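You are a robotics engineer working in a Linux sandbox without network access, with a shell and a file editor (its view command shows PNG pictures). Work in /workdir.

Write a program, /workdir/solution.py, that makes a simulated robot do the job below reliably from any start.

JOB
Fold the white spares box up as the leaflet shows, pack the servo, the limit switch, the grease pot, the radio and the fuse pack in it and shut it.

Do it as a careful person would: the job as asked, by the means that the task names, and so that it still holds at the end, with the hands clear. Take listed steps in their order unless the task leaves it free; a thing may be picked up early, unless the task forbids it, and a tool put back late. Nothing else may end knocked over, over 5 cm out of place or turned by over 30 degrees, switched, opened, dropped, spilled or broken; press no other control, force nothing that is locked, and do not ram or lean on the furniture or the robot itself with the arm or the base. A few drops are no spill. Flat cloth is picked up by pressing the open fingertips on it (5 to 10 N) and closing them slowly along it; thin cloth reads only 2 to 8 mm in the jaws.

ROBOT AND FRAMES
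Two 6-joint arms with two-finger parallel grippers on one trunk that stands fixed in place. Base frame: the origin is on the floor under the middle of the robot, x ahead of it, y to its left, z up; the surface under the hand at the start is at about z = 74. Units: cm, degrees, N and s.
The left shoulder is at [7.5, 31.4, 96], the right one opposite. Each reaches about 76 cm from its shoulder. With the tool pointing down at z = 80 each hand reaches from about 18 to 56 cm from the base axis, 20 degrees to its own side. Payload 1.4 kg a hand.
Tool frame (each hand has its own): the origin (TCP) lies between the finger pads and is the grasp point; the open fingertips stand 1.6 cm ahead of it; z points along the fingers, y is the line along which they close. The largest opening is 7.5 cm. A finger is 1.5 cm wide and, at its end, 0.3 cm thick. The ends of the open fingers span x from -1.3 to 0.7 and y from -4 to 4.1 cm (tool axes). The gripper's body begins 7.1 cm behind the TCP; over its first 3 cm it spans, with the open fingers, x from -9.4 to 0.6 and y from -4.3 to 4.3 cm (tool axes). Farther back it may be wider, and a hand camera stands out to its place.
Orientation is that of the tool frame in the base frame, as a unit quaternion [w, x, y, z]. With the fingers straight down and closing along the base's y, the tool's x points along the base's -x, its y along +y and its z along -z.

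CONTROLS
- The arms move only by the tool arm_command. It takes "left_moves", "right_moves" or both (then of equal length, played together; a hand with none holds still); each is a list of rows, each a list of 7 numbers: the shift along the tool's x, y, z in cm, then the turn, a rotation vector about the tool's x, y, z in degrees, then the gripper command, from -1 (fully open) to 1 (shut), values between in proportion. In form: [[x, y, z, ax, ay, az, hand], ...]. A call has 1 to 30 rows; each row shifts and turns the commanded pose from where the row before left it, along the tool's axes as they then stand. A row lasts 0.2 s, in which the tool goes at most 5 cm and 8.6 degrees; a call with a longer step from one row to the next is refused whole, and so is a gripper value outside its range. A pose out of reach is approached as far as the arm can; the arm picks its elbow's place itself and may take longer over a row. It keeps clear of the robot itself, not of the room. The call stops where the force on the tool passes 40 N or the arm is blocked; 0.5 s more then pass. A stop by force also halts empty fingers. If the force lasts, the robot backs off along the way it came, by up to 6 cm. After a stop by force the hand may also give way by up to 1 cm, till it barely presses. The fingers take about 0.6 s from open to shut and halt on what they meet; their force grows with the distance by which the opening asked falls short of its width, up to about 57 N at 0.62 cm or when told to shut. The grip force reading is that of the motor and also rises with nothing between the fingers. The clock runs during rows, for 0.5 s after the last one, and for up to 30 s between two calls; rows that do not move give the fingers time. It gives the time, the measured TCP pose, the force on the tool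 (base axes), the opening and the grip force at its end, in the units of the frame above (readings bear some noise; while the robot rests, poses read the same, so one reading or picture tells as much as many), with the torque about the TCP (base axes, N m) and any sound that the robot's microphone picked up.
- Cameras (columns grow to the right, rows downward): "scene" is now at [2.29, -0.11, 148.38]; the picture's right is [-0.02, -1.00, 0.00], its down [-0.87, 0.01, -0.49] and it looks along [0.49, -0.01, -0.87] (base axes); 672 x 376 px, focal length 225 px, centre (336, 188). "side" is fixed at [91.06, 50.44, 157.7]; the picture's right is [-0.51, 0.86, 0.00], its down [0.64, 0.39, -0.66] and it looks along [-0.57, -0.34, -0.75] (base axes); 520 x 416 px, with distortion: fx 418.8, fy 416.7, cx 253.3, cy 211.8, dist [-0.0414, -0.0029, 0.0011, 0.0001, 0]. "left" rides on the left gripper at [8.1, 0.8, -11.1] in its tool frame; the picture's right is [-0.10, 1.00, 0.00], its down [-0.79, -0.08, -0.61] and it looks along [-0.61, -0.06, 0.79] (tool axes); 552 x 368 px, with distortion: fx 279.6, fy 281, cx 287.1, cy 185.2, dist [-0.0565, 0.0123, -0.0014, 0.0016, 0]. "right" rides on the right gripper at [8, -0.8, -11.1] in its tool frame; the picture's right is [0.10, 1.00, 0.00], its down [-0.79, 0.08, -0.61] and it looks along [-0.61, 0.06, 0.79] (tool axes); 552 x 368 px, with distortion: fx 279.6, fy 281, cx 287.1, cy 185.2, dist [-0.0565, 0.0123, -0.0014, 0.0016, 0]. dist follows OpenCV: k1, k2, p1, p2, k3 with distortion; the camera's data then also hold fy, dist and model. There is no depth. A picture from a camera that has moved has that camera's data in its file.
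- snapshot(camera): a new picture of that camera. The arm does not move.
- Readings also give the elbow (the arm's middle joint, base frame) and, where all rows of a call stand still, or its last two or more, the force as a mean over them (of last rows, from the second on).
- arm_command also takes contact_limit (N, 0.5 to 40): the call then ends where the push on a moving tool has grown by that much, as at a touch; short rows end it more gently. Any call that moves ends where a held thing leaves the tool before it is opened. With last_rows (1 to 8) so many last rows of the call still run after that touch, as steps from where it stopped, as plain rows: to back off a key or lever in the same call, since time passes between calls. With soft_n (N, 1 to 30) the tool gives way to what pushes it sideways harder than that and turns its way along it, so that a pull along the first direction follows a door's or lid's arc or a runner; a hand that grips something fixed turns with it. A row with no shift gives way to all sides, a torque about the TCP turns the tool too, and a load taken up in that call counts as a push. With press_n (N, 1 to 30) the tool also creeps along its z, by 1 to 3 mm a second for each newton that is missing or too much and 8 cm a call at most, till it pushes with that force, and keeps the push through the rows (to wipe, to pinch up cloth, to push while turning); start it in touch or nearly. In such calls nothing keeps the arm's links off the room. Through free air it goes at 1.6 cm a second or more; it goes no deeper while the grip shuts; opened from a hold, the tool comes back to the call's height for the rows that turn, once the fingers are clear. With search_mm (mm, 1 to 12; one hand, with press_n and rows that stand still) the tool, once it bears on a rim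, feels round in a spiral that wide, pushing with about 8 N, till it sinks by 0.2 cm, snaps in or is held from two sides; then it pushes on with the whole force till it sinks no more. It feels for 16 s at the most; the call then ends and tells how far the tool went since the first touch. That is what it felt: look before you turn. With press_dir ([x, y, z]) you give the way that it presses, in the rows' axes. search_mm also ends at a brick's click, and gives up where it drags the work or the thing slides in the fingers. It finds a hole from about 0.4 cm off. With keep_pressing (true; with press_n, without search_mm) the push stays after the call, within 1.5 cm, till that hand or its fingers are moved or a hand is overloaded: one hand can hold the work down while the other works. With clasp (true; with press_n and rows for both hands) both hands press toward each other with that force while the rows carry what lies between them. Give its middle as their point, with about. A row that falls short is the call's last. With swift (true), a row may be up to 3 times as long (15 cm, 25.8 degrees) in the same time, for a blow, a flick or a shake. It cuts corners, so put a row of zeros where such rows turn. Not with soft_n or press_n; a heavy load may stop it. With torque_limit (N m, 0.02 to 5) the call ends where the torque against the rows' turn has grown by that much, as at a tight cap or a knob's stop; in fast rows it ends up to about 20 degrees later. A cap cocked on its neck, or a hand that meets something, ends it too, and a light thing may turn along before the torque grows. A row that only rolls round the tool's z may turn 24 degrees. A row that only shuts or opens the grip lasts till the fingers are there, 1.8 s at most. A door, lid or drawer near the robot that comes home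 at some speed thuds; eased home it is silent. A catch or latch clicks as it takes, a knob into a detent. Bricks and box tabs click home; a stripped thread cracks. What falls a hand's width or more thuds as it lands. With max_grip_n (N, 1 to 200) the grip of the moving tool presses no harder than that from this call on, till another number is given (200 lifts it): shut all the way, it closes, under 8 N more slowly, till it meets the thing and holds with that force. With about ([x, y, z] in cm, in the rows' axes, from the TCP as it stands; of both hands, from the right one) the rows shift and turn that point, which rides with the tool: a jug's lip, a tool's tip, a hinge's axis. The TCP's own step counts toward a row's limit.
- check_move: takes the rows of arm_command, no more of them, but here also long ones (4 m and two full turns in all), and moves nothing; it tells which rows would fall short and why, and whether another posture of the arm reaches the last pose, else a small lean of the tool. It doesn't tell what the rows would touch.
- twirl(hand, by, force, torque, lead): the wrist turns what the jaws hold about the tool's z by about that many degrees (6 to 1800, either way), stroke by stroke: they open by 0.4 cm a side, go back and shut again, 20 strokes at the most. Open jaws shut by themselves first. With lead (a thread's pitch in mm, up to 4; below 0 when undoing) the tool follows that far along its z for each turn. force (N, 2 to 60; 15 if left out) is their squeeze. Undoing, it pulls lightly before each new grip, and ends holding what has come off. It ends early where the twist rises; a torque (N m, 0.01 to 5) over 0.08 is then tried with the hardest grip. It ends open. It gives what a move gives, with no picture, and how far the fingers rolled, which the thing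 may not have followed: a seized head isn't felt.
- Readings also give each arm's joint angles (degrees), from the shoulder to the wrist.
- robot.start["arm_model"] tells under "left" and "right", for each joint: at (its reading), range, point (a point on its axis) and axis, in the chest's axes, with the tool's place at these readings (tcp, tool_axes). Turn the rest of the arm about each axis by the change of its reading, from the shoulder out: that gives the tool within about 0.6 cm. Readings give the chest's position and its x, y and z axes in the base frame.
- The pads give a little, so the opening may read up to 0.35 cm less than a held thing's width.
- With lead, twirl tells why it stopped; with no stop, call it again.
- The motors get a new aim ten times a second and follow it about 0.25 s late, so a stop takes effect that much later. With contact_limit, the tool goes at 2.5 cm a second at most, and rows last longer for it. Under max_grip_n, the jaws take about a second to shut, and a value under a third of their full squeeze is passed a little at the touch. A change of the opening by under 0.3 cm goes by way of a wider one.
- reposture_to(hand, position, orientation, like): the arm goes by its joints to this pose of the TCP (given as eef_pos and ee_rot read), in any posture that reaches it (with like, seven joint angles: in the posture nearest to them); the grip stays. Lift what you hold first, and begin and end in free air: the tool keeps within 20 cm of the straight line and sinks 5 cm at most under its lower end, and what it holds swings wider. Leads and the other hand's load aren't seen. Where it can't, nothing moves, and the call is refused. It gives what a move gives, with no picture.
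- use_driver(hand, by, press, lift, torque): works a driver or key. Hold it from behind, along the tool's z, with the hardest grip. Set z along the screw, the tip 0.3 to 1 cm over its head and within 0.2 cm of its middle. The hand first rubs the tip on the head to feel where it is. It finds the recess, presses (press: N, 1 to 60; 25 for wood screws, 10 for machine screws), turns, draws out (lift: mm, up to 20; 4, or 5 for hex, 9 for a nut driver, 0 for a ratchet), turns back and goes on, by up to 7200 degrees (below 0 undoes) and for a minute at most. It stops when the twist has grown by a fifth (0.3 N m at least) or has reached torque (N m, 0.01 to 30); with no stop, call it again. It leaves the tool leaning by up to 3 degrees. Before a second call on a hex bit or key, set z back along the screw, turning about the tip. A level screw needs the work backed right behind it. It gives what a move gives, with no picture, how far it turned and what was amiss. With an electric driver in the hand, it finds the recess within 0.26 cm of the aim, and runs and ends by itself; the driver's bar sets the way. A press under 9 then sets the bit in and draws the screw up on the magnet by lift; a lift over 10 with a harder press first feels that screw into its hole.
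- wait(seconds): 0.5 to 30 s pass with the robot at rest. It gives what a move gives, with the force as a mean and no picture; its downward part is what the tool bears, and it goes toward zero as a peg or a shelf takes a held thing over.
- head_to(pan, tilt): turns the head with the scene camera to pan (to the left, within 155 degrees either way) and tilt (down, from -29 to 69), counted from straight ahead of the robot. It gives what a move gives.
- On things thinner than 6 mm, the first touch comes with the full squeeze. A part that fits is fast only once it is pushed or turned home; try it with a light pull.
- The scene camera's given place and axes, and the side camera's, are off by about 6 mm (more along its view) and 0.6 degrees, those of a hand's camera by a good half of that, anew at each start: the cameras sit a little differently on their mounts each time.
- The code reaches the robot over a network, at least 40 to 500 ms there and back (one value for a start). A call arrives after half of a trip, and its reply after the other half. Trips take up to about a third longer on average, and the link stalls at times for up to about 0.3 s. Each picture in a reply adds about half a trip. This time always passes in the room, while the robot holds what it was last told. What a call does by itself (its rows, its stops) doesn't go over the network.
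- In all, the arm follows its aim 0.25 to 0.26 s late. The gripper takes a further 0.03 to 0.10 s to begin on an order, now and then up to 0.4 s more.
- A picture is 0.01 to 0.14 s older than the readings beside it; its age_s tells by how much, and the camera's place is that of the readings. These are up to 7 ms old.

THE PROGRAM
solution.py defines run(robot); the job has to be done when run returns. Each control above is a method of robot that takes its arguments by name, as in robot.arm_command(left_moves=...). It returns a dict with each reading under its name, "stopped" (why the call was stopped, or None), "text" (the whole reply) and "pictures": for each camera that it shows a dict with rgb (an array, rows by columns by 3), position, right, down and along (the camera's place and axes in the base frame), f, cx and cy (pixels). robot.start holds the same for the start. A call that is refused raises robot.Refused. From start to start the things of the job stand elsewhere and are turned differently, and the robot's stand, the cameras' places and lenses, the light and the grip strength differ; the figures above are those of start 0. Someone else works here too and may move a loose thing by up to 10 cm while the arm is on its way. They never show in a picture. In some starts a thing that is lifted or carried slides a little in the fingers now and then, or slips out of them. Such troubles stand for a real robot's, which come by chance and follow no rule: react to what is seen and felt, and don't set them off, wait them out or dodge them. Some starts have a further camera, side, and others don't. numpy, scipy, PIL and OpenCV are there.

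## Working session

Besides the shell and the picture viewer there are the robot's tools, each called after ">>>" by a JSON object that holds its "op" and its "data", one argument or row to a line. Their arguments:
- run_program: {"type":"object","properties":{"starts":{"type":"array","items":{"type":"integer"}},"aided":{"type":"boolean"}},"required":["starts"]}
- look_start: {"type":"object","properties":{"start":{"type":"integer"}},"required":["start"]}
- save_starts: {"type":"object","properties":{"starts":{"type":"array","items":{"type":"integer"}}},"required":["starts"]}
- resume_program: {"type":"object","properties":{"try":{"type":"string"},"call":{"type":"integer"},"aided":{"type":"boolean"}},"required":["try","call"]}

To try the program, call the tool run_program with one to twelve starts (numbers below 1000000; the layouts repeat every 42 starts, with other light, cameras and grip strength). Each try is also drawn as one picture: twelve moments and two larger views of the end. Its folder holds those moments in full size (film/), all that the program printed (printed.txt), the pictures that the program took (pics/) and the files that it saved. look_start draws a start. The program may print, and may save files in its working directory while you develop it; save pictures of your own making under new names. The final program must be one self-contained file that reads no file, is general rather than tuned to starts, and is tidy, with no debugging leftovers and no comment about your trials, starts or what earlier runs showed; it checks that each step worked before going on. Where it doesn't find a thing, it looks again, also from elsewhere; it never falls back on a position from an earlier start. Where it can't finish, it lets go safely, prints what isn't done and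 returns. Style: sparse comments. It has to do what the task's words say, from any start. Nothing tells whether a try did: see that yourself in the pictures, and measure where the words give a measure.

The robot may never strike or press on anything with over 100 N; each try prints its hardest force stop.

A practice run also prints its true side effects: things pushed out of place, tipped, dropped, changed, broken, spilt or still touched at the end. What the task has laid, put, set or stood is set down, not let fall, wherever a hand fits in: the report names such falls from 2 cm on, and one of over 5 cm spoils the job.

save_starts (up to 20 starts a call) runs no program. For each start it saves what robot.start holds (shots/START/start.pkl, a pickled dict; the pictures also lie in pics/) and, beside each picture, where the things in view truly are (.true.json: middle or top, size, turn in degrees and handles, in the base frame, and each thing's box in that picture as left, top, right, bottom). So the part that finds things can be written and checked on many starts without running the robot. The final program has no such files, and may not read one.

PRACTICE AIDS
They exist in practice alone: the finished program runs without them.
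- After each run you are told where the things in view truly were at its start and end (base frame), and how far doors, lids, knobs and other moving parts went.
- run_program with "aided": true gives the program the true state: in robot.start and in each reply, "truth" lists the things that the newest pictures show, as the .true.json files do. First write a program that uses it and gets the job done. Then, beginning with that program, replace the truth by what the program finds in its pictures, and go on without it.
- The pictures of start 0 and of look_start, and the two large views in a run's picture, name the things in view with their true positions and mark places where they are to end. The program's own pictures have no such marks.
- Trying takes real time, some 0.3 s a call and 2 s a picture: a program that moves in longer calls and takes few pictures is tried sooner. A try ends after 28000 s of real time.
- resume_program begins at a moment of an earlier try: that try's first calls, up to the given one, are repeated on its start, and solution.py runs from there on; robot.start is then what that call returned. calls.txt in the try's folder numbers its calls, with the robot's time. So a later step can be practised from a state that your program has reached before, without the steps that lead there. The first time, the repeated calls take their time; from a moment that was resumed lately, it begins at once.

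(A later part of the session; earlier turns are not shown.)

```bash
cd /workdir; cat src/motion.py
```

```text
TIP = vec(0.2, 0, 1.52)
OPEN = 7.5
STIFFNESS = vec(470, 620, 450, 60, 24, 21)  # of the joints, in N cm a degree


def hand_pieces(width):
    """The corners of the hand's convex pieces in the tool frame: two fingers, body, camera and wrist."""
    w = width / 2
    finger = [(0.6, w, 1.6), (-0.3, w + 0.3, 1.6), (0.6, w + 1, -1.4), (-3.2, w + 0.6, -1.4), (-8.5, w + 1.6, -5.5),
              (0.6, w + 1.6, -5.5), (0.6, w, -7), (-8.5, w, -7)]
    halves = [[(-9.4, 5.2, -7.1), (0.6, 5.2, -7.1), (-9.4, 5.2, -10), (0.6, 5.2, -10), (-8, 3, -14), (-0.8, 3, -14)],
              [(0.6, 1.5, -12), (6, 2.6, -9), (10.3, 2.6, -10), (9, 2.6, -14)],
              [(-8, 3, -14), (-0.8, 3, -14), (-8, 4, -27), (-0.8, 4, -27)]]
    mirror = vec(1, -1, 1)
    return [np.array(finger), finger * mirror] + [np.r_[half, half * mirror] for half in halves]


def hand_points(width):
    return np.concatenate(hand_pieces(width))


@functools.lru_cache(None)
def hand_cloud(width):
    """Points all over the hand, and which of them belong to the fingers."""
    clouds = []
    for corners in hand_pieces(width):
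        P = np.concatenate([np.linspace(a, b, int(np.linalg.norm(b - a)) + 2) for a, b in itertools.combinations(corners, 2)])
        P = np.r_[corners, P]
        clouds.append(np.r_[corners, P[np.unique(np.floor(P / 2), axis=0, return_index=True)[1]]])
    cloud = np.concatenate(clouds)
    return cloud, np.arange(len(cloud)) < len(clouds[0]) + len(clouds[1])


def spread(poses, points):
    """The points carried by each of an array of poses."""
    return points @ np.swapaxes(poses[..., :3, :3], -1, -2) + poses[..., None, :3, 3]


def hand_pose(frame, tip, side, roll=0.0, pitch=0.0, twist=0.0, at=TIP):
    """A tool pose in some frame: the jaws close along its x and the camera is toward side times its y.

    roll leans the hand's body toward -x and pitch leans it toward the camera; twist turns it all about the upright.
    """
    R = rot((0, 0, twist)) @ rot((0, -roll, 0)) @ rot((-side * pitch, 0, 0)) @ rot((0, 0, 90 * side)) @ rot((180, 0, 0))
    return frame @ pose(R, np.asarray(tip, float) - R @ at)


def reading(reply, hand):
    w, x, y, z = reply[hand + '_ee_rot']
    return pose(Rotation.from_quat([x, y, z, w]).as_matrix(), reply[hand + '_eef_pos'])


class Arm:
    """One arm. goal and now are true poses; aim and read are what the robot takes them for."""

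    def __init__(self, hand, start):
        self.hand = hand
        self.side = 1 if hand == 'left' else -1
        self.chain = Chain(start['arm_model'][hand], pose(np.array(start['chest axes']).T, start['chest position']))
        self.offsets = np.zeros(6)
        self.mount_error = np.eye(4)
        self.update(start)
        self.start_afresh()
        self.opening = OPEN
        self.busy = False

    def update(self, reply):
        self.read = reading(reply, self.hand)
        self.q = np.array(reply[self.hand + '_joint angles'])[self.chain.used]
        self.width = reply[self.hand + '_width']
        self.squeeze = reply[self.hand + '_gripper_force']
        self.force = np.array(reply[self.hand + '_wrist_force'])

    def start_afresh(self):
        self.aim, self.goal, self.trim, self.load = self.read, self.now, np.zeros(3), np.zeros(2)

    def correction(self, q, offsets):
        return self.chain.forward(q + offsets) @ inv(self.chain.forward(q))

    @property
    def now(self):
        return self.correction(self.q, self.offsets) @ self.read

    def command(self):
        """The aim that brings the hand to its goal while the two fingertips bear down with their load."""
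        q = self.chain.inverse(self.goal)[0]
        _, points, axes = self.chain.frames(q)
        tips = apply(self.goal, TIP + np.outer((-1, 1), (0, self.opening / 2, 0)))
        torque = sum((np.cross(tip - points, (0, 0, load)) * axes).sum(1) for tip, load in zip(tips, self.load))
        return shift(*self.trim) @ self.correction(q, -self.offsets - torque / STIFFNESS) @ self.goal

    def rows(self, track):
        rows = []
        for self.goal, self.opening, self.load in track:
            step = inv(self.aim) @ self.command()
            move, turn = step[:3, 3], unrot(step[:3, :3])
            move = move * min(1, 4.95 / (np.linalg.norm(move) + 1e-9))
            turn = turn * min(1, 8.55 / (np.linalg.norm(turn) + 1e-9))
            self.aim = self.aim @ pose(rot(turn), move)
            rows.append([float(x) for x in (*move, *turn, np.clip(1 - 2 * self.opening / OPEN, -1, 1))])
        return rows

    def balls(self):
        """Balls (x, y, z, radius) that fill the arm from shoulder to wrist."""
        joints = self.chain.frames(self.q + self.offsets)[1][1:5]
        return [(*p, 4.5) for a, b in zip(joints, joints[1:]) for p in np.linspace(a, b, 12)]

    def room(self, poses, width=OPEN):
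        """For each pose, the degrees left to the nearest limit; below 0 where the robot's own body is in the way."""
        q, room = self.chain.inverse(poses)
        room = np.minimum(room, self.chain.hi[3] - q[..., 3] + self.offsets[3])
        P = spread(poses, hand_points(width))
        trunk = np.maximum(P[..., 0] - 16.5, P[..., 2] - 93).min(-1)
        shoulder = (np.linalg.norm(P[..., :2] - self.chain.points[0, :2], axis=-1) - 11).min(-1)
        return np.minimum(room, 4 * np.minimum(trunk, shoulder))


class Rig:
    """Both arms and the cameras."""

    def __init__(self, robot):
        self.robot = robot
        self.arms = [Arm(h, robot.start) for h in HANDS]
        self.scene_error = np.eye(4)

    def other(self, arm):
        return self.arms[self.arms[0] is arm]

    def take(self, reply):
        for arm in self.arms:
            arm.update(reply)
        return reply

    def play(self, tracks, carrying=False, **options):
        """Runs lists of (true pose, opening, load), one entry a row. Returns why it ended early, or None."""
        n = max(len(t) for t in tracks.values())
        tracks = {arm: t + [t[-1]] * (n - len(t)) for arm, t in tracks.items()}
        first = 0
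        while first < n:
            moves = {arm.hand + '_moves': arm.rows(track[first:first + 30]) for arm, track in tracks.items()}
            reply = self.take(self.robot.arm_command(**moves, **options))
            trouble = reply['stopped']
            for arm in self.arms:
                short = [line for line in reply['text'].split('\n') if line.startswith(arm.hand + ' hand')]
                if short or reply['stopped']:
                    arm.start_afresh()
                    trouble = trouble or short[0]
            lost = re.search(r'row (\d+).*held thing left', trouble or '')
            if trouble and (carrying or not lost):
                return trouble
            first += int(lost.group(1)) if lost else 30
        return None

    def track(self, arm, goals, speed, width=None, rest=0, load=None):
        """Rows through the goals at speed cm a second, the opening going evenly to each (pose, opening)."""
        rows, A, w = [], arm.goal, arm.opening if width is None else width
        for goal in goals:
            B, w1 = goal if isinstance(goal, tuple) else (goal, w)
            cm, degrees = apart(A, B)
            n = max(1, int(np.ceil(max(5 * cm / speed, degrees / min(7.5, speed)) - 0.05)))
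            rows += [(blend(A, B, i / n), w + (w1 - w) * i / n) for i in range(1, n + 1)]
            A, w = B, w1
        rows += [(A, w)] * rest
        loads = np.linspace(arm.load, arm.load if load is None else load, len(rows) + 1)[1:]
        return [(*row, share) for row, share in zip(rows, loads)]

    def go(self, arm, *goals, speed=10.0, width=None, rest=0, load=None, **options):
        return self.play({arm: self.track(arm, goals, speed, width, rest, load)}, **options)

    def jaws(self, arm, width, rest=3, **options):
        return self.go(arm, width=width, rest=rest, **options)

    def settle(self, arm, within=0.12):
        """Trims the aim till the hand stands where it was sent."""
        for _ in range(3):
            miss = apply(arm.goal, TIP) - apply(arm.now, TIP)
            if np.abs(miss).max() < within:
                break
            arm.trim = np.clip(arm.trim + 0.9 * miss, -1.2, 1.2)
            self.go(arm, rest=1)

    def press(self, arm, load, gap=0.0):
        """Lowers the hand by the gap that is left, and makes its two fingertips bear down with these forces."""
        load = np.array(load, float)
        if gap:
            self.go(arm, shift(0, 0, -gap - 0.15) @ arm.goal, speed=2.5)
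        self.go(arm, shift(0, 0, -0.02 * (load - arm.load).sum()) @ arm.goal, load=load, rest=3)
        for _ in range(3):
            if abs(self.sinking(arm)) < 0.14 or self.go(arm, shift(0, 0, -self.sinking(arm)) @ arm.goal, speed=2.5):
                break

    def sinking(self, arm):
        """How much deeper a hand has to go to bear down with its load."""
        return float(np.clip((arm.load.sum() - arm.force[2]) / 22, -0.3, 0.3))

    def route(self, arm, goal, height, width):
        """Rows up to where all of the hand is above height, over by the joints, and down to the goal."""
        def raised(T, extra=0.0):
            lift = max(0, TABLE + height + extra - apply(T, hand_points(OPEN))[:, 2].min())
            T = shift(0, 0, lift) @ T
            inward = unit(np.r_[arm.chain.points[0, :2] - T[:2, 3], 0])
            for back in np.arange(0, 12, 0.5):
                if arm.chain.inverse(shift(*back * inward) @ T)[1] > 2.5:
                    break
            return shift(*back * inward) @ T

        for extra in (0, 2, 4, 7):
            A, B = raised(arm.goal, extra), raised(goal, extra)
            qa, qb = arm.chain.inverse(np.array([A, B]))[0]
            n = int(np.ceil(max(apart(A, B)[0] / 1.5, np.abs(qb - qa).max() / 3, 1)))
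            way = [arm.chain.forward(qa + (qb - qa) * i / n) for i in range(1, n + 1)]
            if min(apply(T, hand_points(OPEN))[:, 2].min() for T in way) > TABLE + height - 1:
                break
        kept = [A]
        for T, after in zip(way, way[1:]):
            cm, degrees = apart(kept[-1], after)
            if cm > 4.2 or degrees > 7.5:
                kept.append(T)
        rows = self.track(arm, [A], 14)
        n = int(np.ceil(apart(B, goal)[0] / 2.2)) + 1
        way = kept[1:] + [blend(B, goal, 1 - (1 - i / n) ** 1.6) for i in range(n + 1)]
        return rows + [(T, arm.opening if width is None else width, np.zeros(2)) for T in way]

    def travel(self, goals, height, width=None):
        """Takes each arm to its goal over everything that is lower than height."""
        for arm in goals:
            arm.trim = np.zeros(3)
        for _ in range(3):
            self.play({arm: self.route(arm, goal, height, width) for arm, goal in goals.items()})
            goals = {arm: goal for arm, goal in goals.items() if (np.array(apart(arm.now, goal)) > (1.8, 5)).any()}
            if not goals:
                return
            for arm in goals:
                print('   !! off', arm.hand, apart(arm.now, goals[arm]))
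                arm.start_afresh()
        raise Trouble('a hand did not get where it was sent')

    def picture(self, arm=None):
        """A picture from an arm's camera or else from the head's, with its pose corrected."""
        name = arm.hand if arm else 'scene'
        picture = Picture(self.robot.snapshot(camera=name)['pictures'][name])
        if arm:
            picture.T = arm.correction(arm.q, arm.offsets) @ picture.given @ arm.mount_error
        else:
            picture.T = picture.given @ self.scene_error
        picture.balls = [ball for other in self.arms if other is not arm for ball in other.balls()]
        return picture
```

```bash
cd /workdir; cat src/folds.py
```

```text
SPOTS = {'side': (-6, 0, 6), 'wing': (-2, 0, 2), 'flap': (-4, 0, 4), 'roll': (-2, 0, 2), 'fron': (-3, 0, 3)}


def crease_frames(name, angles):
    """Hinge frames at the places along a flap where a hand may work."""
    return [hinge_frame(name, angles) @ shift(0, y + {'wing+': 1.2, 'wing-': -1.2}.get(name, 0), 0) for y in SPOTS[name[:4]]]


def about_crease(H, degrees):
    """The turn that folds the panel of this hinge frame on by so many degrees."""
    return turn_about(apply(H, (0, 0, CARD / 2)), -H[:3, 1] * degrees)


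def prising_ways(name, angles):
    ways = []
    for H, side, pitch in itertools.product(crease_frames(name, angles), (1, -1), (-12, 0, 10, 20)):
        at = TIP - vec(0, side * (panel_length(name) + 1) / 2, 0)
        poses = [hand_pose(H, (-0.8, 0, z), side, roll, pitch, at=at) for z, roll in ((3, -3), (0.3, -3), (0.3, 15), (0.3, 31))]
        ways.append(Way(abs(pitch) / 5, poses, 7.0, family(name), apply(H, (-1, 0, 0)), H=H, side=side, pitch=pitch))
    return ways


def jaw_pose(frame, inner, outer, y, side, pitch):
    """The pose and opening that put the two fingertips at these (x, z) of a frame."""
    (a, b), (c, d) = inner, outer
    return hand_pose(frame, ((a + c) / 2, y, (b + d) / 2), side, bearing(d - b, c - a), pitch), float(np.hypot(c - a, d - b))


def bending_ways(name, angles, most=122):
    ways = []
    for H, side, pitch in itertools.product(crease_frames(name, angles), (1, -1), (-15, 0, 12, 24, 33)):
        poses = [hand_pose(H, tip, side, 0, pitch) for tip in ((2.5, 0, 0.4), (2.5, 0, 3.5), (0, 0, 7))]
        poses += [about_crease(H, share * (most - 90)) @ hand_pose(H, (0, 0, z), side, 0, pitch)
                  for z in (2.2, 4.4) for share in (0.5, 1)]
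        ways.append(Way(abs(pitch) / 12, poses, 4.0, family(name), H[:3, 3], H=H, side=side, pitch=pitch))
    return ways


def creasing_ways(name, angles, most):
    """One fingertip bears on the card inside the flap, while the other goes round the crease and lays the flap over."""
    length = panel_length(name)
    edge = length * cos(np.clip(angles[name], 62, 90)) + CARD / 2
    anchor = (max(edge - 7.45, -length - 1.2), CARD)
    arc = [apply(about_crease(np.eye(4), a), (0.68 * length, 0, 0))[[0, 2]] for a in np.linspace(90, most, 7)]
    tips = [(edge + (arc[0][0] - edge) * s * s, CARD + 0.15 + (arc[0][1] - CARD - 0.15) * s) for s in np.arange(0, 1, 0.2)] + arc
    ways = []
    for H, side, pitch in itertools.product(crease_frames(name, angles), (1, -1), (-15, 0, 12, 24, 33)):
        path = [jaw_pose(H, anchor, tip, 0, side, pitch) for tip in tips]
        poses = [shift(0, 0, 6) @ path[0][0]] + [path[k][0] for k in (0, 5, 7, -1)]
        ways.append(Way(abs(pitch) / 12, poses, 6.0, family(name), apply(H, (anchor[0], 0, 0)), H=H, side=side, path=path))
    return ways


def ear_ways(name, angles, most):
    H, angle = hinge_frame(name, angles), angles[name]
    up, out = H[:3, 1] * np.sign(H[2, 1]), H[:3, 0] * cos(angle) + H[:3, 2] * sin(angle)
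    F = pose(np.array([np.cross(out, up), out, up]).T, apply(H, (0, 0, CARD / 2)))
    ways = []
    for side, pitch in itertools.product((1, -1), (-15, 0, 12, 24, 33)):
        grip = hand_pose(F, (0, 3.2, 0.5), side, 0, pitch)
        poses = [grip, shift(0, 0, 3) @ grip] + [about_crease(H, t - angle) @ grip for t in np.linspace(angle, most, 6)]
        ways.append(Way(abs(pitch) / 12, poses, 2.5, [name, PANELS[name][0]], H=H))
    return ways


def drawing_ways(angles, move):
    """The hand takes a wall that stands, or else bears on the floor with both fingertips."""
    ways = []
    for name in standing_walls(angles):
        for H, side, pitch in itertools.product(crease_frames(name, angles), (1, -1), (-12, 0, 12, 24, 33)):
            T = about_crease(H, angles[name] - 90) @ hand_pose(H, (0, 0, 2.8), side, 0, pitch)
            lifted = [shift(0, 0, 3) @ T, move @ shift(0, 0, 4.5) @ T]
            ways.append(Way(abs(pitch) / 12, [T, move @ T] + lifted, 3.0, family(name), fixed=[0, 2]))
    for u, v, twist, pitch in itertools.product((-4, 0, 4), (1, 5), range(0, 360, 30), (0, 15, 28)) if not ways else ():
        T = hand_pose(np.eye(4), (u, v, CARD), 1, 0, pitch, twist)
        ways.append(Way(pitch / 12 + abs(u) / 4, [T, move @ T, shift(0, 0, 3) @ T], 7.5, fixed=[0, 2]))
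    return ways


def holding_ways(arm):
    """Shut jaws bear on the floor, leaning away from the front."""
    H = hinge_frame('front')
    ways = []
    for x, y, side, pitch in itertools.product((-12, -14), (-3, 0, 3), (1, -1), (0, 14, 26)):
        T = hand_pose(H, (x, y, CARD), side, 20, pitch)
        ways.append(Way(pitch / 12 + abs(y) / 6 - x / 4, [T, shift(0, 0, 7) @ T], 0.0, only=arm, bears=T[:3, 3]))
    return ways


def carried(grip, front, lean):
    """Where a hand that holds the upright roll-over goes, to raise the front wall and lean the roll-over inward."""
    inner = NAMES.index('inner')
    return panel_poses({'front': front, 'roll': 90 + lean - front})[inner] @ inv(panel_poses({'roll': 90})[inner]) @ grip


def lifting_ways(arm, angles):
    ways = []
    for H, side, pitch in itertools.product(crease_frames('roll', {}), (1, -1), (-12, 0, 12, 24)):
        poses = [hand_pose(H, tip, side, 0, pitch) for tip in ((2.5, 0, 0.4), (2.5, 0, 3.5), (0, 0, 2.7))]
        poses += [shift(0, 0, up) @ carried(poses[2], front, 10) for front, up in ((50, 0), (100, 0), (100, 4))]
        ways.append(Way(abs(pitch) / 12, poses, 3.0, family('front'), H[:3, 3], only=arm, H=H, side=side, pitch=pitch))
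    return ways


TUCK = [((7.5, 6.8), (10.5, 3.8)), ((-2.5, 6.8), (0.5, 3.8)), ((-3.4, 4.8), (0.4, 3.5)), ((-2.6, 2.6), (0.3, 2.6)),
        ((-0.9, 2.2), (0.2, 2.2))]


def tucking_ways(arm):
    H = hinge_frame('front')
    ways = []
    for y, side, pitch in itertools.product((-2, 0, 2), (1, -1), (-12, 0, 12, 24)):
        path = [jaw_pose(H, *tips, y, side, pitch) for tips in TUCK]
        poses = [T for T, _ in path] + [shift(0, 0, 6) @ path[k][0] for k in (0, -1)]
        ways.append(Way(abs(pitch) / 12 + abs(y) / 4, poses, 4.2, family('front') + ['front ear+', 'front ear-'], only=arm, path=path))
    return ways


class Folder(Planner):
    def height(self):
        """A height over the table that clears the box and the parts."""
        return max(4.0, 2 + footprint(self.angles)[:, 2].max())

    def approach(self, arm, goal, above, width, **options):
        """Brings a hand down to the goal from above, after taking the other one out of the way."""
        other = self.other(arm)
        if apart(other.goal, self.rest_pose(other))[0] > 5 and not other.busy:
            self.park(other)
        self.travel({arm: shift(0, 0, above) @ goal}, self.height(), width)
        self.go(arm, goal, speed=4, **options)
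        self.settle(arm)

    def lift_off(self, arm, cm):
        """Takes the load off a hand that bears down, and raises it."""
        rows = self.track(arm, [shift(0, 0, 0.02 * arm.load.sum()) @ arm.goal], 10, rest=2, load=(0, 0))
        arm.load = np.zeros(2)
        self.play({arm: rows + self.track(arm, [shift(0, 0, cm + 0.5) @ arm.goal], 10)[1:]}, max_grip_n=200)

    def slide_box(self, goal):
        """Draws the box over the table, as far toward the goal as one hand reaches."""
        for share in (1, 0.6, 0.3):
            end = blend(self.B, goal, share)
            ways = drawing_ways(self.angles, inv(self.B) @ end)
            way = self.best([w for w in ways if w.clearance(self.angles) > 0.7])
            if way:
                break
        else:
            raise Trouble('the box could not be moved')
        arm, start = way.arm, self.B @ way.poses[0]
        if way.touches:
            self.approach(arm, start, 3, 3.0)
            self.jaws(arm, 0, rest=4, max_grip_n=200)
        else:
            self.approach(arm, shift(0, 0, 0.4) @ start, 1.5, OPEN)
            self.press(arm, (4, 4), 0.4)
        touch, move = arm.now, end @ inv(self.B)
        self.go(arm, move @ arm.goal, speed=5)
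        miss = (move @ touch - arm.now)[:3, 3]
        self.go(arm, shift(miss[0], miss[1], 0) @ arm.goal, speed=3)
        moved = arm.now @ inv(touch) @ self.B
        self.B = planar(*moved[:2, 3], yaw_of(moved), TABLE)
        if way.touches:
            self.let_go(arm)
        else:
            arm.goal = shift(*(arm.now[:2, 3] - arm.goal[:2, 3]), 0) @ arm.goal
            self.lift_off(arm, 5)
        print('   slid', goal[:2, 3], yaw_of(goal), self.B[:2, 3], yaw_of(self.B))
        self.look(arm, slide=2.5)

    def prise(self, way, reach, rolls, force=26, inner=-1.7):
        """Prises up a flap's edge, reach from the crease: one tip bears on the card, the other rolls the edge up."""
        arm, side, H = way.arm, way.side, self.B @ way.H
        outer = reach + 0.4
        start = hand_pose(H, ((inner + outer) / 2, 0, CARD / 2 + 0.45), side, -2.5, way.pitch)
        self.approach(arm, start, 1.2, outer - inner)
        self.press(arm, (4.5, 4.5), 0.45)
        self.jaws(arm, outer - inner - 1.3, rest=3, max_grip_n=20)
        flat, rolling = vec(0.6, 0.4)[::side] * force, vec(1, 0)[::side] * force
        self.press(arm, flat)
        level, width = arm.goal, arm.width
        pivot = apply(level, TIP - vec(0, side * width / 2, 0))

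        def rolled(roll, wider, sunk=0.0):
            return shift(0, 0, -sunk) @ turn_about(pivot, -H[:3, 1] * roll) @ level @ shift(0, side * wider / 2, 0)

        def note():
            return self.note(arm) + '/%.2f' % apply(inv(H) @ arm.now, TIP - vec(0, side * arm.width / 2, 0))[0]

        log = []
        for most, squeeze in zip(rolls, (14, 11, 10)):
            self.go(arm, rolled(0, -0.1), width=width - 1.2, rest=2, max_grip_n=squeeze)
            log.append('|' + note())
            sunk = 0.0
            for roll in np.linspace(0, most, int(np.ceil(most / 6)) + 1)[1:]:
                sunk += 0.7 * self.sinking(arm)
                stopped = self.go(arm, rolled(roll, arm.width - width, sunk), speed=2.5, load=rolling)
                log.append(note() + '/%.1f' % sunk)
                if stopped or arm.squeeze < 1.5:
                    break
            self.go(arm, (rolled(roll, 0.4, sunk), width + 0.4), (rolled(0, 0.4), width + 0.4), speed=7, rest=1, load=flat)
            log.append(note())
        self.lift_off(arm, 3.5)
        print('   pinch', ' '.join(log))

    def stand_up(self, way, length, angle):
        """Takes a half raised flap between the jaws, which set it upright as they shut."""
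        arm, H = way.arm, self.B @ way.H
        depth = min(length * sin(angle) - 0.25, 2.4)
        low = length * sin(angle) + CARD / 2 - depth
        ends = length * cos(angle), low * cos(angle) / sin(angle)
        outer = max(ends) + (0.7 if angle < 45 else 1.3)
        inner = min(ends) - 1.3 if angle > 30 else -0.5
        self.approach(arm, hand_pose(H, ((outer + inner) / 2, 0, low), way.side, 0, way.pitch), depth + 1, outer - inner)
        goals = []
        for a in np.linspace(min(angle + 2, 90), 90, 5 if angle < 60 else 2):
            gap = depth * cos(a) / sin(a)
            tip = (length * cos(a) - gap / 2, 0, length * sin(a) + CARD / 2 - depth)
            goals += [(hand_pose(H, tip, way.side, 0, way.pitch), max(gap - 0.1, 0))] * 2
        self.go(arm, *goals, speed=2.5, rest=3, max_grip_n=200)
        return arm.squeeze > 10 and arm.width > 0.1

    def crease(self, way, dwell, force=22):
        """Folds a standing flap right over and keeps it there, so that it springs back to upright."""
        arm, out = way.arm, (self.B @ way.H)[:3, 0]
        start, width = self.B @ way.path[0][0], way.path[0][1]
        self.approach(arm, shift(*(0.7 * out + (0, 0, 0.5))) @ start, 5, width)
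        self.go(arm, shift(*(-0.4 * out + (0, 0, 0.5))) @ start, speed=3)
        self.press(arm, vec(force, 0)[::way.side], 0.5)
        pressed = arm.goal @ inv(start)
        for T, width in way.path[1:]:
            pressed = shift(0, 0, -0.7 * self.sinking(arm)) @ pressed
            self.go(arm, (pressed @ self.B @ T, width), speed=3, max_grip_n=40)
        self.take(self.robot.wait(seconds=dwell))
        print('   crease', self.note(arm))
        self.go(arm, *[(pressed @ self.B @ T, width) for T, width in way.path[-2::-1]], speed=5)
        self.lift_off(arm, 6)

    def bend(self, arm, H, start, most, end, dwell):
        """Turns the held flap about its crease to most, lets the fold set, comes back to end and lets go."""
        H, held = self.B @ H, arm.goal

        def arc(a, b):
            return [about_crease(H, t - start) @ held for t in np.linspace(a, b, int(abs(b - a) / 7) + 2)[1:]]

        self.go(arm, *arc(start, most), speed=7)
        print('   bent', self.note(arm))
        if dwell:
            self.take(self.robot.wait(seconds=dwell))
        self.go(arm, *arc(most, end), speed=7)
        self.let_go(arm)

    def fold_ear(self, name, most, dwell, later=()):
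        way = self.choose(ear_ways(name, self.angles, most), later=later)
        self.approach(way.arm, self.B @ way.poses[0], 3, 3.0)
        self.jaws(way.arm, 0, rest=4, max_grip_n=200)
        self.bend(way.arm, way.H, self.angles[name], most, 0.58 * most, dwell)
        return self.look(way.arm, changed={name: (-10, 120)}, slide=2.5)

    def raise_flap(self, name, most, enough, dwell=5):
        """Folds up a flap that lies on the table, till it rests at enough degrees."""
        for _ in range(8):
            angle = self.angles[name]
            if angle >= enough:
                return
            later = [bending_ways(name, self.angles), creasing_ways(name, self.angles, most)]
            if angle < 11:
                self.prise_flap(name, later)
                continue
            if angle > 61:
                way = self.choose(later[1])
                self.crease(way, dwell)
            else:
                way = self.choose(later[0], later=later[1:])
                if self.stand_up(way, panel_length(name), angle) and way.arm.width < 0.35:
                    self.bend(way.arm, way.H, 90, 122, 80, dwell)
                else:
                    self.let_go(way.arm)
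            self.look(way.arm, changed={name: (0, 125)}, slide=2.5)
            if self.angles[name] < angle + 3: raise Stop('no gain')
        raise Trouble(f'the {name} did not fold up')

    def prise_flap(self, name, later):
        angle = self.angles[name]
        way = self.choose(prising_ways(name, self.angles), later=later)
        if name == 'roll':
            self.prise(way, panel_length(name) * cos(angle), (46,), inner=-1.25)
        else:
            self.prise(way, panel_length(name) * cos(angle), (23, 32) if angle < 3 else (32,))
        self.look(way.arm, changed={name: (0, 50)})

    def let_go(self, arm, width=2.5, rise=4.5):
        self.jaws(arm, width, rest=2)
        self.go(arm, shift(0, 0, rise) @ arm.goal)

    def front_arm(self):
        return self.arms[int(self.B[1, 1] > 0)]

    def hold_down(self, way, force=14):
        self.approach(way.arm, shift(0, 0, 0.4) @ self.B @ way.poses[0], 1.5, 0.0)
        self.press(way.arm, (force / 2, force / 2), 0.4)
        way.arm.busy = True

    def release(self, arm):
        self.lift_off(arm, 7)
        arm.busy = False

    def lift_front(self, way):
        """Sets the roll-over upright and draws the front wall up by it."""
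        arm = way.arm
        if self.stand_up(way, panel_length('roll'), self.angles['roll']) and arm.width < 0.35:
            print('   stood', self.note(arm))
            grip = inv(self.B) @ arm.goal
            for part in ((0, 25, 50), (50, 75, 100)):
                self.go(arm, *[self.B @ carried(grip, a, a / 10) for a in np.linspace(part[0], part[-1], 6)[1:]], speed=5)
                print('   carried', self.note(arm))
            self.take(self.robot.wait(seconds=4))
        else:
            print('   missed', self.note(arm))
        self.let_go(arm, 4.0, 4)
        self.look(arm, changed={'front': (0, 100), 'roll': (-20, 90), 'front ear+': (50, 100), 'front ear-': (50, 100)})

    def tuck_roll(self, way):
        """One fingertip backs the front wall while the other folds the roll-over down; then the jaws press it home."""
        arm, path = way.arm, [(self.B @ T, width) for T, width in way.path]
        self.approach(arm, path[0][0], 2, path[0][1])
        for a, b in zip(path, path[1:]):
            for s in (0.4, 0.7, 1):
                if self.go(arm, (blend(a[0], b[0], s), a[1] + s * (b[1] - a[1])), speed=3): raise Stop()
                print('   tuck', self.note(arm), apply(inv(self.B @ hinge_frame('front')) @ arm.now, TIP))
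            snap(self, self.other(arm).hand)
        self.jaws(arm, 0, rest=5, max_grip_n=25)
        print('   shut', self.note(arm), sounds(self))
        self.let_go(arm, 3.0, 5)
```

```bash
cd /workdir; cat src/bench.py src/plan.py exp/h.py
```

```text
class Bench(Rig):
    """The robot together with what it knows of the box."""

    def __init__(self, robot):
        super().__init__(robot)
        self.B = None
        self.angles = {name: 0.0 for name in HINGES}
        self.edge = 0.0

    def rest_pose(self, arm):
        return hand_pose(np.eye(4), (25, 48 * arm.side, TABLE + 23), arm.side, twist=115 * arm.side)

    def park(self, *arms):
        self.travel({arm: self.rest_pose(arm) for arm in arms or self.arms}, 16, OPEN)

    def find_blank(self):
        for pan, tilt in ((0, 57), (15, 50), (-15, 64)):
            self.take(self.robot.head_to(pan=pan, tilt=tilt))
            view = View(self.picture(), (0.6, 0.6))
            fit = max((Fit([view], B, {}, slide=3, reaches=(5, 3, 2)) for B in blank_guesses(view.picture)),
                      key=lambda f: f.merit)
            if fit.share() > 0.6:
                return fit.B
        raise Trouble('the flat box was not found')

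    def survey(self):
        """Finds the blank and calibrates both arms and the head's camera on it."""
        self.park()
        B = self.find_blank()
        sightings, tips = [], []
        for arm in self.arms:
            pictures, rests = [], []
            for goal in survey_poses(arm, B, 7):
                self.travel({arm: goal}, 5)
                pictures.append(self.picture(arm))
                rests.append((arm.aim, arm.read))
                seen = sight_blank(pictures[-1], B)
                if seen:
                    sightings.append((arm, arm.q, pictures[-1].given, *seen))
            if sum(s[0] is arm for s in sightings) < 4:
                raise Trouble('the hand cameras did not make out the blank')
            mount = inv(arm.read) @ pictures[-1].given
            pixels = sight_tips(pictures, mount, arm.width)
            if pixels is not None:
                tips.append((arm, pictures[0], mount, arm.width, pixels))
            recentre_aim(arm, rests)
            self.park(arm)
        self.B = calibrate(self.arms, sightings, tips, B)
        view = View(self.picture(), (0.7, 0.7))
        fit = Fit([view], self.B, {}, slide=0.01, reaches=(7, 5, 3, 2))
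        self.scene_error = inv(view.picture.given) @ fit.cameras[0]
        self.edge = table_edge(self.picture(), self.B)

    def interpret(self, views, changed, slide):
        """Lays the box on the views: first its pose, by the panels that haven't moved, then the hinges that have."""
        moved = {n for name in changed for n in family(name)}
        among = [n for n in NAMES if n not in moved]
        angles = dict(self.angles)
        guesses = [self.B] + slid_poses(views if slide < 3 else views[-1:], self.B, angles, slide, 3 * slide + 2, among)
        if slide >= 3:
            guesses += [slid_poses(views, B, angles, 1.2, 4, among)[0] for B in guesses[1:]]
        fit = max((Fit(views, B, angles, slide=1.5, reaches=(6, 3), among=among) for B in guesses), key=lambda f: f.merit)
        for name, (low, high) in changed.items():
            later = {n for child in changed if child in family(name)[1:] for n in family(child)}
            angles[name] = best_angle(views, fit.B, angles, name, low, high, set(family(name)) - later)
        doubts = {n: 8 if n in changed else 2 for n in angles if n in changed or angles[n] > 2}
        return Fit(views, fit.B, angles, doubts, slide=0.5, reaches=(5, 3, 3))

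    def look(self, *arms, changed=None, slide=1.5):
        """Updates the box's pose and angles. changed gives the range in which each moved hinge may now stand."""
        changed = changed or {}
        views = [View(self.picture(arm), (0.25, 0.12)) for arm in arms] + [View(self.picture(), (0.12, 0.2))]
        self.seen(views, changed, slide)
        fit = self.interpret(views, changed, slide)
        if fit.share() < 0.68:
            fit = max(fit, self.interpret(views, changed, 7), key=lambda f: f.merit)
        if fit.share() < 0.42:
            raise Trouble('the box was not made out')
        self.B, self.angles = planar(*fit.B[:2, 3], yaw_of(fit.B), TABLE), fit.angles
        return fit


class Way:
    """One way to do a step: the hand's key poses in the box frame, what it costs and how it is carried out."""

    def __init__(self, cost, poses, width, touches=(), bears=None, **details):
        self.cost, self.poses, self.width, self.touches, self.bears = cost, np.array(poses), width, touches, bears
        self.arm = self.only = None
        self.fixed = slice(None)
        self.__dict__.update(details)

    def clearance(self, angles):
        """How near the hand comes to the table and to the panels that it isn't meant to touch."""
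        cloud, finger = hand_cloud(self.width)
        P = spread(self.poses[self.fixed], cloud)
        least = P[:, ~finger, 2].min()
        for name, T, hull in zip(NAMES, panel_poses(angles), HULLS):
            if T[2, 2] < 0.995 or apply(T, vec(*hull[0], 0))[2] > 1:
                Q = apply(inv(T), P[:, ~finger] if name in self.touches else P)
                out = np.maximum(np.r_[hull.min(0), 0] - Q, Q - np.r_[hull.max(0), CARD])
                least = min(least, np.linalg.norm(np.maximum(out, 0), axis=-1).min())
        return least


def footprint(angles):
    """Points along the outlines of all panels, in the box frame."""
    T = panel_poses(angles)[RIM_PANEL[::3]]
    return np.einsum('nij,nj->ni', T[:, :3, :3], RIM_PLACE[::3]) + T[:, :3, 3]


def standing_walls(angles):
    return [name for name in ('side+', 'side-') if angles[name] > 50] + ['front'] * int(angles['roll'] > 165)


class Planner(Bench):
    """Chooses among the ways to do a step, and shifts the box where none is in reach."""

    def __init__(self, robot):
        super().__init__(robot)
        self.loose = {}
        self.bounds = None

    def claim_space(self):
        """The box may be moved within the span of the blank and the parts, but no farther from the robot."""
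        P = apply(self.B, footprint({}))
        ys = np.r_[P[:, 1], [p[1] for p in self.loose.values()]]
        self.bounds = (vec(15, ys.min() - 1), vec(P[:, 0].max() + 1.5, ys.max() + 1))

    def part_gap(self, P):
        """How far each set of points stays from the loose parts."""
        gap = np.full(P.shape[:-2], 9.0)
        for place in self.loose.values():
            across = np.linalg.norm(P[..., :2] - place[:2], axis=-1) - 3.5
            gap = np.minimum(gap, np.maximum(across, P[..., 2] - TABLE - 2.6).min(-1))
        return gap

    def costs(self, ways, boxes, margin):
        """The cost of each way with each arm at each pose of the box; infinite where it can't be done."""
        table = np.full((len(boxes), len(ways), 2), np.inf)
        for j, way in enumerate(ways):
            poses = boxes[:, None] @ way.poses
            fine = self.part_gap(spread(poses, hand_points(way.width))).min(1) > 0.6
            if way.bears is not None:
                fine &= spread(boxes, way.bears[None])[:, 0, 0] > self.edge + margin / 2
            for k, arm in enumerate(self.arms):
                if way.only in (None, arm):
                    room = arm.room(poses, way.width).min(1)
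                    table[:, j, k] = np.where(fine & (room > margin), way.cost + 0.3 * np.maximum(12 - room, 0), np.inf)
        return table

    def places(self):
        """Poses to which the box can be slid, nearest first, with the cost of going there."""
        turns = np.arange(-42, 43, 6) if standing_walls(self.angles) else [0]
        steps = np.array(list(itertools.product(np.arange(-14, 9, 2), np.arange(-18, 19, 3), turns)))
        cost = np.linalg.norm(steps * vec(1, 0.8, 0.35), axis=1)
        x, y, yaw = self.B[0, 3], self.B[1, 3], yaw_of(self.B)
        rim = footprint(self.angles)
        weight = rim.mean(0)[None]
        start = self.part_gap(apply(self.B, rim))
        for i in np.argsort(cost)[1:]:
            path = np.array([planar(*(vec(x, y, yaw) + s * steps[i]), TABLE) for s in (0.25, 0.5, 0.75, 1)])
            P = spread(path, rim)
            if (P[-1, :, :2] > self.bounds[0]).all() and (P[-1, :, :2] < self.bounds[1]).all() \
                    and min(path[-1, 0, 3], spread(path[-1], weight)[0, 0]) > self.edge + 8:
                yield path[-1], cost[i] + 8 * max(0, min(start, 1) - self.part_gap(P).min())

    def better_place(self, steps):
        best, least = None, np.inf
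        places = self.places()
        while True:
            batch = list(itertools.islice(places, 60))
            if not batch or min(cost for _, cost in batch) > least:
                return best
            boxes = np.array([B for B, _ in batch])
            total = sum(self.costs(ways, boxes, 6).min((1, 2)) for ways in steps) + [cost for _, cost in batch]
            if total.min() < least:
                best, least = boxes[total.argmin()], total.min()

    def best(self, ways):
        """The best of the ways with the box where it is, or None."""
        table = self.costs(ways, self.B[None], 3)[0]
        if not np.isfinite(table).any():
            return None
        j, k = np.unravel_index(table.argmin(), table.shape)
        ways[j].arm = self.arms[k]
        return ways[j]

    def choose(self, *steps, later=()):
        """The best way for each step. If the box has to move for them, it is put where the later steps can be done too."""
        steps, later = ([[w for w in step if w.clearance(self.angles) > 0.7] for step in s] for s in (steps, later))
        for _ in range(5 if all(steps) else 0):
            best = [self.best(ways) for ways in steps]
            if all(best) and self.B[0, 3] > self.edge + 6:
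                return best if len(best) > 1 else best[0]
            goal = self.better_place(steps + [step for step in later if step]) if later else None
            goal = self.better_place(steps) if goal is None else goal
            if goal is None:
                break
            self.slide_box(goal)
        raise Trouble('no way was found to reach the box')


import pickle, json, time, os
np.set_printoptions(precision=2, suppress=True, linewidth=200)
SHORT={'lid flap':'flap','back wall':'back','front wall':'front','inner wall':'inner','wall top':'top','left side':'side-','right side':'side+','left back ear':'back ear-','right back ear':'back ear+','left front ear':'front ear-','right front ear':'front ear+','left lid wing':'wing-','right lid wing':'wing+','lid':'lid'}
_log=open('log.txt','w')
def print(*a):
    _log.write(' '.join(str(x) for x in a).replace('np.float64','')+'\n'); _log.flush()
class Spy:
    def __init__(s,robot): s._r=robot; s.start=robot.start; s.Refused=robot.Refused; s.calls=0; s.T={}; s.last=robot.start; s.eat(robot.start)
    def eat(s,r):
        s.last=r; s.fresh=set(); s.time=r.get('time',getattr(s,'__dict__').get('time',0))
        for t in r.get('truth') or []:
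            n=t['name']
            if n=='white spares box': s.T['box']=(t['centre'],t['yaw'],t['tilt']); s.fresh.add('box')
            elif n.startswith('white spares box ') and 'now' in t: s.T[SHORT[n[17:]]]=t['now']; s.fresh.add(SHORT[n[17:]])
            else: s.T[n]=t
        if 'top' in s.T and 'inner' in s.T:
            s.T['roll']=s.T['top']+s.T['inner']
            if {'top','inner'}&s.fresh: s.fresh.add('roll')
    def __getattr__(s,n):
        f=getattr(s._r,n)
        def call(**k):
            r=f(**k); s.calls+=1; s.eat(r)
            if n=='arm_command':
                short=[l for l in r['text'].split('\n') if l.startswith(('left hand','right hand'))]
                odd=[l for l in r['text'].split('\n') if 'sound' in l.lower() or 'click' in l.lower() or 'thud' in l.lower() or 'heard' in l.lower()]
                if odd: print('   ♪',s.calls,odd,[k for k in r if not k.startswith(('left_','right_'))])
                if r['stopped'] or short: print('   !!',s.calls,str(r['stopped'])[:110],short and short[0][:200])
            return r
        return call
def _note(self,arm):
    return ','.join(f"{self.robot.T.get(n,-99):.0f}" for n in self.watch)+f"/{arm.squeeze:.0f}/{arm.width:.2f}/{arm.force[2]:.0f}"
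Bench.note=_note; Bench.watch=()
def tv(j,*names): return ','.join(f"{j.robot.T.get(n,-99):.0f}"+('' if n in j.robot.fresh else '?') for n in names or j.watch)
def report(j,tag='',fit=None):
    T=j.robot.T; s=f"[{j.robot.calls} {j.robot.time:.0f}s] {tag} B=({j.B[0,3]:.1f},{j.B[1,3]:.1f},{yaw_of(j.B):.1f})"
    if 'box' in T: s+=f" true({T['box'][0][0]},{T['box'][0][1]},{T['box'][1]:.0f}"+(f" z{T['box'][0][2]} tilt{T['box'][2]})" if T['box'][2] else ')')
    s+=' '+' '.join(f"{n}={a:.0f}/{tv(j,n)}" for n,a in j.angles.items() if abs(a)>2 or abs(T.get(n,0))>2)
    print(s+(f' share {fit.share():.2f}' if fit else ''))
def save(j,tag):
    d={k:v for k,v in j.__dict__.items() if k not in('robot','arms')}
    pickle.dump((d,[{**a.__dict__,'chain':a.chain.__dict__} for a in j.arms],j.robot.T),open(f'ck_{tag}.pkl','wb')); print('checkpoint',tag,'call',j.robot.calls)
def restore(cls,robot,path,calls=0):
    d,arms,T=pickle.load(open('/workdir/'+path,'rb')); j=cls.__new__(cls); j.__dict__.update(d); j.robot=Spy(robot); j.robot.calls=calls; j.arms=[]
    for a in arms: x=Arm.__new__(Arm); x.load=np.zeros(2); x.__dict__.update(a); x.chain=Chain.__new__(Chain); x.chain.__dict__.update(a['chain']); j.arms.append(x)
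    j.robot.T={**T,**j.robot.T}; return j
def snap(j,*cams):
    for c in cams: j.robot.snapshot(camera=c)
ITEMS=['servo','limit switch','grease pot','radio','fuse pack']
def cheat(j):
    j.loose={n:np.array(j.robot.T[n]['centre']) for n in ITEMS if n in j.robot.T}; j.claim_space()
    for a in j.arms: a.busy=False
def _seen(j,views,changed,slide):
    pickle.dump(dict(views=[(v.picture.__dict__,v.doubt) for v in views],B=j.B,angles=j.angles,changed=changed,slide=slide,T=dict(j.robot.T),fresh=set(j.robot.fresh)),open(f'look_{j.robot.calls:03d}.pkl','wb'))
Bench.seen=_seen
class Stop(Exception): pass
def check(j,tag,fit):
    report(j,tag,fit); T=j.robot.T
    bad=[n for n,a in j.angles.items() if n in j.robot.fresh and abs(a-T[n])>9]
    if bad or fit.share()<0.5: raise Stop(str(bad))
def guarded(f):
    def run(robot):
        try: f(robot)
        except (Stop,Trouble) as e: print('STOP',type(e).__name__,e)
    return run

def sync(j):
    """after a resume: take the state from the truth"""
    for a in j.arms:
        a.update(j.robot.last); d=apart(a.aim,a.read); print('aim-read',a.hand,np.array(d))
        if d[0]>1.5 or d[1]>3: a.start_afresh()
    fresh=set()
    for c in ('scene','left','right'): j.robot.snapshot(camera=c); fresh|=j.robot.fresh
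    T=j.robot.T; j.angles={n:float(T.get(n,0)) if n in fresh else j.angles.get(n,0.0) for n in HINGES}
    j.B=planar(T['box'][0][0]-0.9,T['box'][0][1],T['box'][1],TABLE)
    j.look(slide=2.5)
_look=Bench.look
def _look2(j,*a,**k):
    f=_look(j,*a,**k); report(j,'look '+' '.join(x.hand for x in a)+' '+','.join(k.get('changed') or ()),f); return f
Bench.look=_look2

KNOWN=('time','left_','right_','chest','head pan','left joints','right joints')
def sounds(j): return [l for l in j.robot.last['text'].split('\n') if not l.startswith(KNOWN)]
DATA=[]
_take=Rig.take
def _take2(j,reply):
    _take(j,reply)
    for a in j.arms: DATA.append((j.robot.calls,a.hand,a.aim,a.read,a.q,a.force,np.array(reply[a.hand+'_wrist_torque']),bool(reply.get('stopped'))))
    pickle.dump(DATA,open('data.pkl','wb'))
    return reply
Rig.take=_take2
```

```bash
cd /workdir; cat exp/e22.py; echo ------; cat exp/e24.py; echo -----; cat exp/e19.py; echo; echo ----; cat exp/e20.py; ls start0 start0/pics; ls runs | tail -8
```

```text
@guarded
def run(robot):
    j=restore(Folder,robot,'runs/041_start13/ck_lifted.pkl',381); L,R=j.arms
    sync(j)
    W=j.front_arm(); Hd=j.other(W)
    j.watch=('front','top','inner','front ear-','front ear+','side-','side+')
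    H=j.B@hinge_frame('front')
    def P(a,b): return jaw_pose(H,a,b,0,-1,0)
    way=j.best(tucking_ways(W)); side=1 if (j.B@way.path[0][0])[:3,0]@H[:3,1]>0 else -1; print(side)
    def P(a,b): return jaw_pose(H,a,b,0,side,0)
    T,w=P((7.5,6.7),(10.5,3.8)); j.approach(W,T,2,w)
    j.go(W,P((-2.2,6.7),(0.8,3.6)),speed=3); j.settle(W)
    def log(tag): print(tag,j.note(W),apply(inv(H)@W.now,TIP+np.outer((1,-1),(0,side*W.width/2,0)))[:,[0,2]].ravel(),W.force@H[:3,:3],Hd.force@H[:3,:3],sounds(j)[1:])
    log('in')
    a=63
    for k in range(40):
        if W.force[2]<17 and W.squeeze<17: a+=7
        else: j.take(j.robot.wait(seconds=3))
        if a>170: break
        tip=(-0.2-3.3*sin(a),5.4+3.3*cos(a)); out=(0.6 if a<120 else 0.35,min(3.8,max(tip[1]-0.5,2.2)))
        if j.go(W,P(tip,out),speed=3): break
        log(a)
    j.go(W,P((-0.9,2.3),(0.3,2.3)),speed=2); log('near')
    for f in (15,30,200):
        j.jaws(W,0,rest=5,max_grip_n=f); log('shut')
        snap(j,Hd.hand)
    j.take(j.robot.wait(seconds=3)); log('waited')
    j.jaws(W,2.5,rest=4); log('open')
    snap(j,Hd.hand)
    j.go(W,shift(0,0,4.5)@W.goal); log('up')
    snap(j,Hd.hand,W.hand)
    save(j,'tucked')
------
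def swing(u,v):
    u,v=unit(u),unit(v); k=np.cross(u,v); return rot(unit(k)*bearing(np.linalg.norm(k),u@v))
def seat_pose(H,corner,tip,s,pitch,w=7.0):
    a,b=vec(-0.5,-s*w/2,1.35),vec(0.6,s*w/2,1.55)
    R=rot((0,pitch,0))@np.diag([1.,-1,-1])
    dx,dz=np.subtract(tip,corner); dy=-s*np.sqrt((b-a)@(b-a)-dx*dx-dz*dz)
    R=swing(R@(b-a),(dx,dy,dz))@R
    return H@pose(R,vec(corner[0],s*3.0,corner[1])-R@a)
def corner_at(f,t): return vec(0,0.14)+4.92*vec(cos(f),sin(f))+0.68*vec(cos(f+t),sin(f+t))+vec(0,0.16)
@guarded
def run(robot):
    j=restore(Folder,robot,'runs/045_start13/ck_tucked.pkl',427); L,R=j.arms
    for a in j.arms: a.update(j.robot.last)
    W=j.front_arm(); Hd=j.other(W)
    snap(j,'left','right'); T=j.robot.T; print(T['box'],j.B[:2,3],yaw_of(j.B))
    j.watch=('front','top','inner','front ear-','side-')
    j.angles.update(front=T['front'],roll=T['roll'])
    H=j.B@hinge_frame('front')
    j.release(Hd)
    hs=[Way(p/12,[hand_pose(hinge_frame('front'),(-24,0,CARD),s,15,p)],0.0,only=Hd) for s in (1,-1) for p in (0,14)]
    W.busy=True; j.hold_down(j.best(hs))
    C=corner_at(T['front'],T['top']); pitch=-10
    rooms={s:W.room(np.array([seat_pose(H,C,C+(-3,1.2),s,pitch),seat_pose(H,(-.75,5.2),(-.5,3.2),s,pitch)])) for s in (1,-1)}; print(rooms)
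    s=max(rooms,key=lambda s:rooms[s].min())
    def P(c,t): return seat_pose(H,c,t,s,pitch)
    def log(tag): print(tag,j.note(W),apply(inv(H)@W.now,[(-0.5,-s*3.5,1.35),(0.6,s*3.5,1.55)])[:,[0,2]].ravel(),W.force@H[:3,:3],sounds(j)[1:],j.robot.last.get('heard'))
    j.approach(W,shift(0,0,0.5)@P(C,C+(-2.5,1.5)),2,7.0); log('over'); print(C)
    snap(j,W.hand,Hd.hand)
    one=vec(1,0)[::s]
    j.press(W,one*7,0.5); log('touch')
    off=W.goal@inv(P(C,C+(-2.5,1.5)))
    for f in np.linspace(T['front'],90,5)[1:]:
        C=corner_at(f,T['top']+3); off=shift(0,0,-0.7*j.sinking(W))@off
        j.go(W,off@P(C,C+(-2.8,1.0)),speed=2.5); log('drag %d'%f)
    def centre():
        nonlocal off
        miss=C[0]-apply(inv(H)@W.now,(-0.5,-s*3.5,1.35))[0]
        off=shift(*(H[:3,0]*np.clip(0.8*miss,-.5,.5)))@off
    for k in range(2): centre(); j.go(W,off@P(C,C+(-2.8,1.0)),speed=2.5); log('centre')
    snap(j,W.hand,Hd.hand)
    for k,F in enumerate((15,22,28,28,28,28)):
        C=corner_at(90,min(90,45+12*k)); off=shift(0,0,-(F-W.force[2])/30)@off; centre()
        j.go(W,off@P(C,C+(-2.8,0.5)),speed=2.5,load=one*F,rest=6); log('press')
    snap(j,W.hand,Hd.hand)
    for tip in ((-3.2,4.5),(-2.6,3.4),(-1.8,3.2),(-1.2,3.2),(-0.8,3.2),(-0.4,3.2),(0,3.2)):
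        off=shift(0,0,-0.7*j.sinking(W))@off
        j.go(W,off@P(C,tip),speed=3); log(tip)
    snap(j,W.hand,Hd.hand)
    j.go(W,off@P(C,(-1.8,3.2)),speed=3)
    j.lift_off(W,5); log('up')
    snap(j,W.hand,Hd.hand)
    save(j,'seated')
-----
@guarded
def run(robot):
    j=restore(Folder,robot,'runs/036_start13/ck_bent.pkl',175); L,R=j.arms
    sync(j)
    for n in ('side+','side-'): j.watch=(n,'front ear'+n[-1],'back ear'+n[-1]); j.raise_flap(n,146,76)
    save(j,'walls')
    todo=['back ear-','back ear+','front ear-','front ear+']
    while todo:
        ways={n:[w for w in ear_ways(n,j.angles,140) if w.clearance(j.angles)>0.7] for n in todo}
        n=next((n for n in todo if j.best(ways[n])),todo[0]); todo.remove(n)
        j.watch=(n,'side'+n[-1]); j.fold_ear(n,140,4,[ways[m] for m in todo])
    save(j,'ears')
    j.park(); snap(j,'scene','side')

----
@guarded
def run(robot):
    j=restore(Folder,robot,'runs/039_start13/ck_ears.pkl',295); L,R=j.arms
    sync(j)
    j.watch=('top','inner')
    W=j.front_arm(); Hd=j.other(W)
    for k in range(3):
        if j.angles['roll']<11:
            ws=[w for w in prising_ways('roll',j.angles) if w.pitch>=10]
            for w in ws: w.touches=w.touches+['front ear+','front ear-']; w.cost+=abs(w.H[0,3])
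            way=j.choose(ws,later=[lifting_ways(W,j.angles),holding_ways(Hd),tucking_ways(W)])
            print(way.pitch,way.side,way.H[:2,3]); j.watch=('top','inner','front ear-','front ear+')
            j.prise(way,4.89,(46,),inner=-1.25)
            j.look(way.arm,changed={'roll':(0,50)})
    if j.angles['roll']<11: return
    save(j,'prised')
    lift,hold,tuck=j.choose(lifting_ways(W,j.angles),holding_ways(Hd),tucking_ways(W))
    j.hold_down(hold)
    j.watch=('front','top','inner','front ear-','front ear+','side-','side+')
    j.lift_front(lift)
    save(j,'lifted')
    if j.robot.T['front']<30: return
    j.tuck_roll(tuck)
    j.release(Hd)
    j.look(W,changed={'front':(0,110),'roll':(0,190),'side+':(60,100),'side-':(60,100)})
    save(j,'front')
    j.park(); snap(j,'scene','side')
start0:
pics

start0/pics:
000_left.json
000_left.png
000_right.json
000_right.png
000_scene.json
000_scene.png
000_side.json
000_side.png
040_start13
041_start13
042_start13
043_start13
044_start13
045_start13
046_start13
047_start13
```

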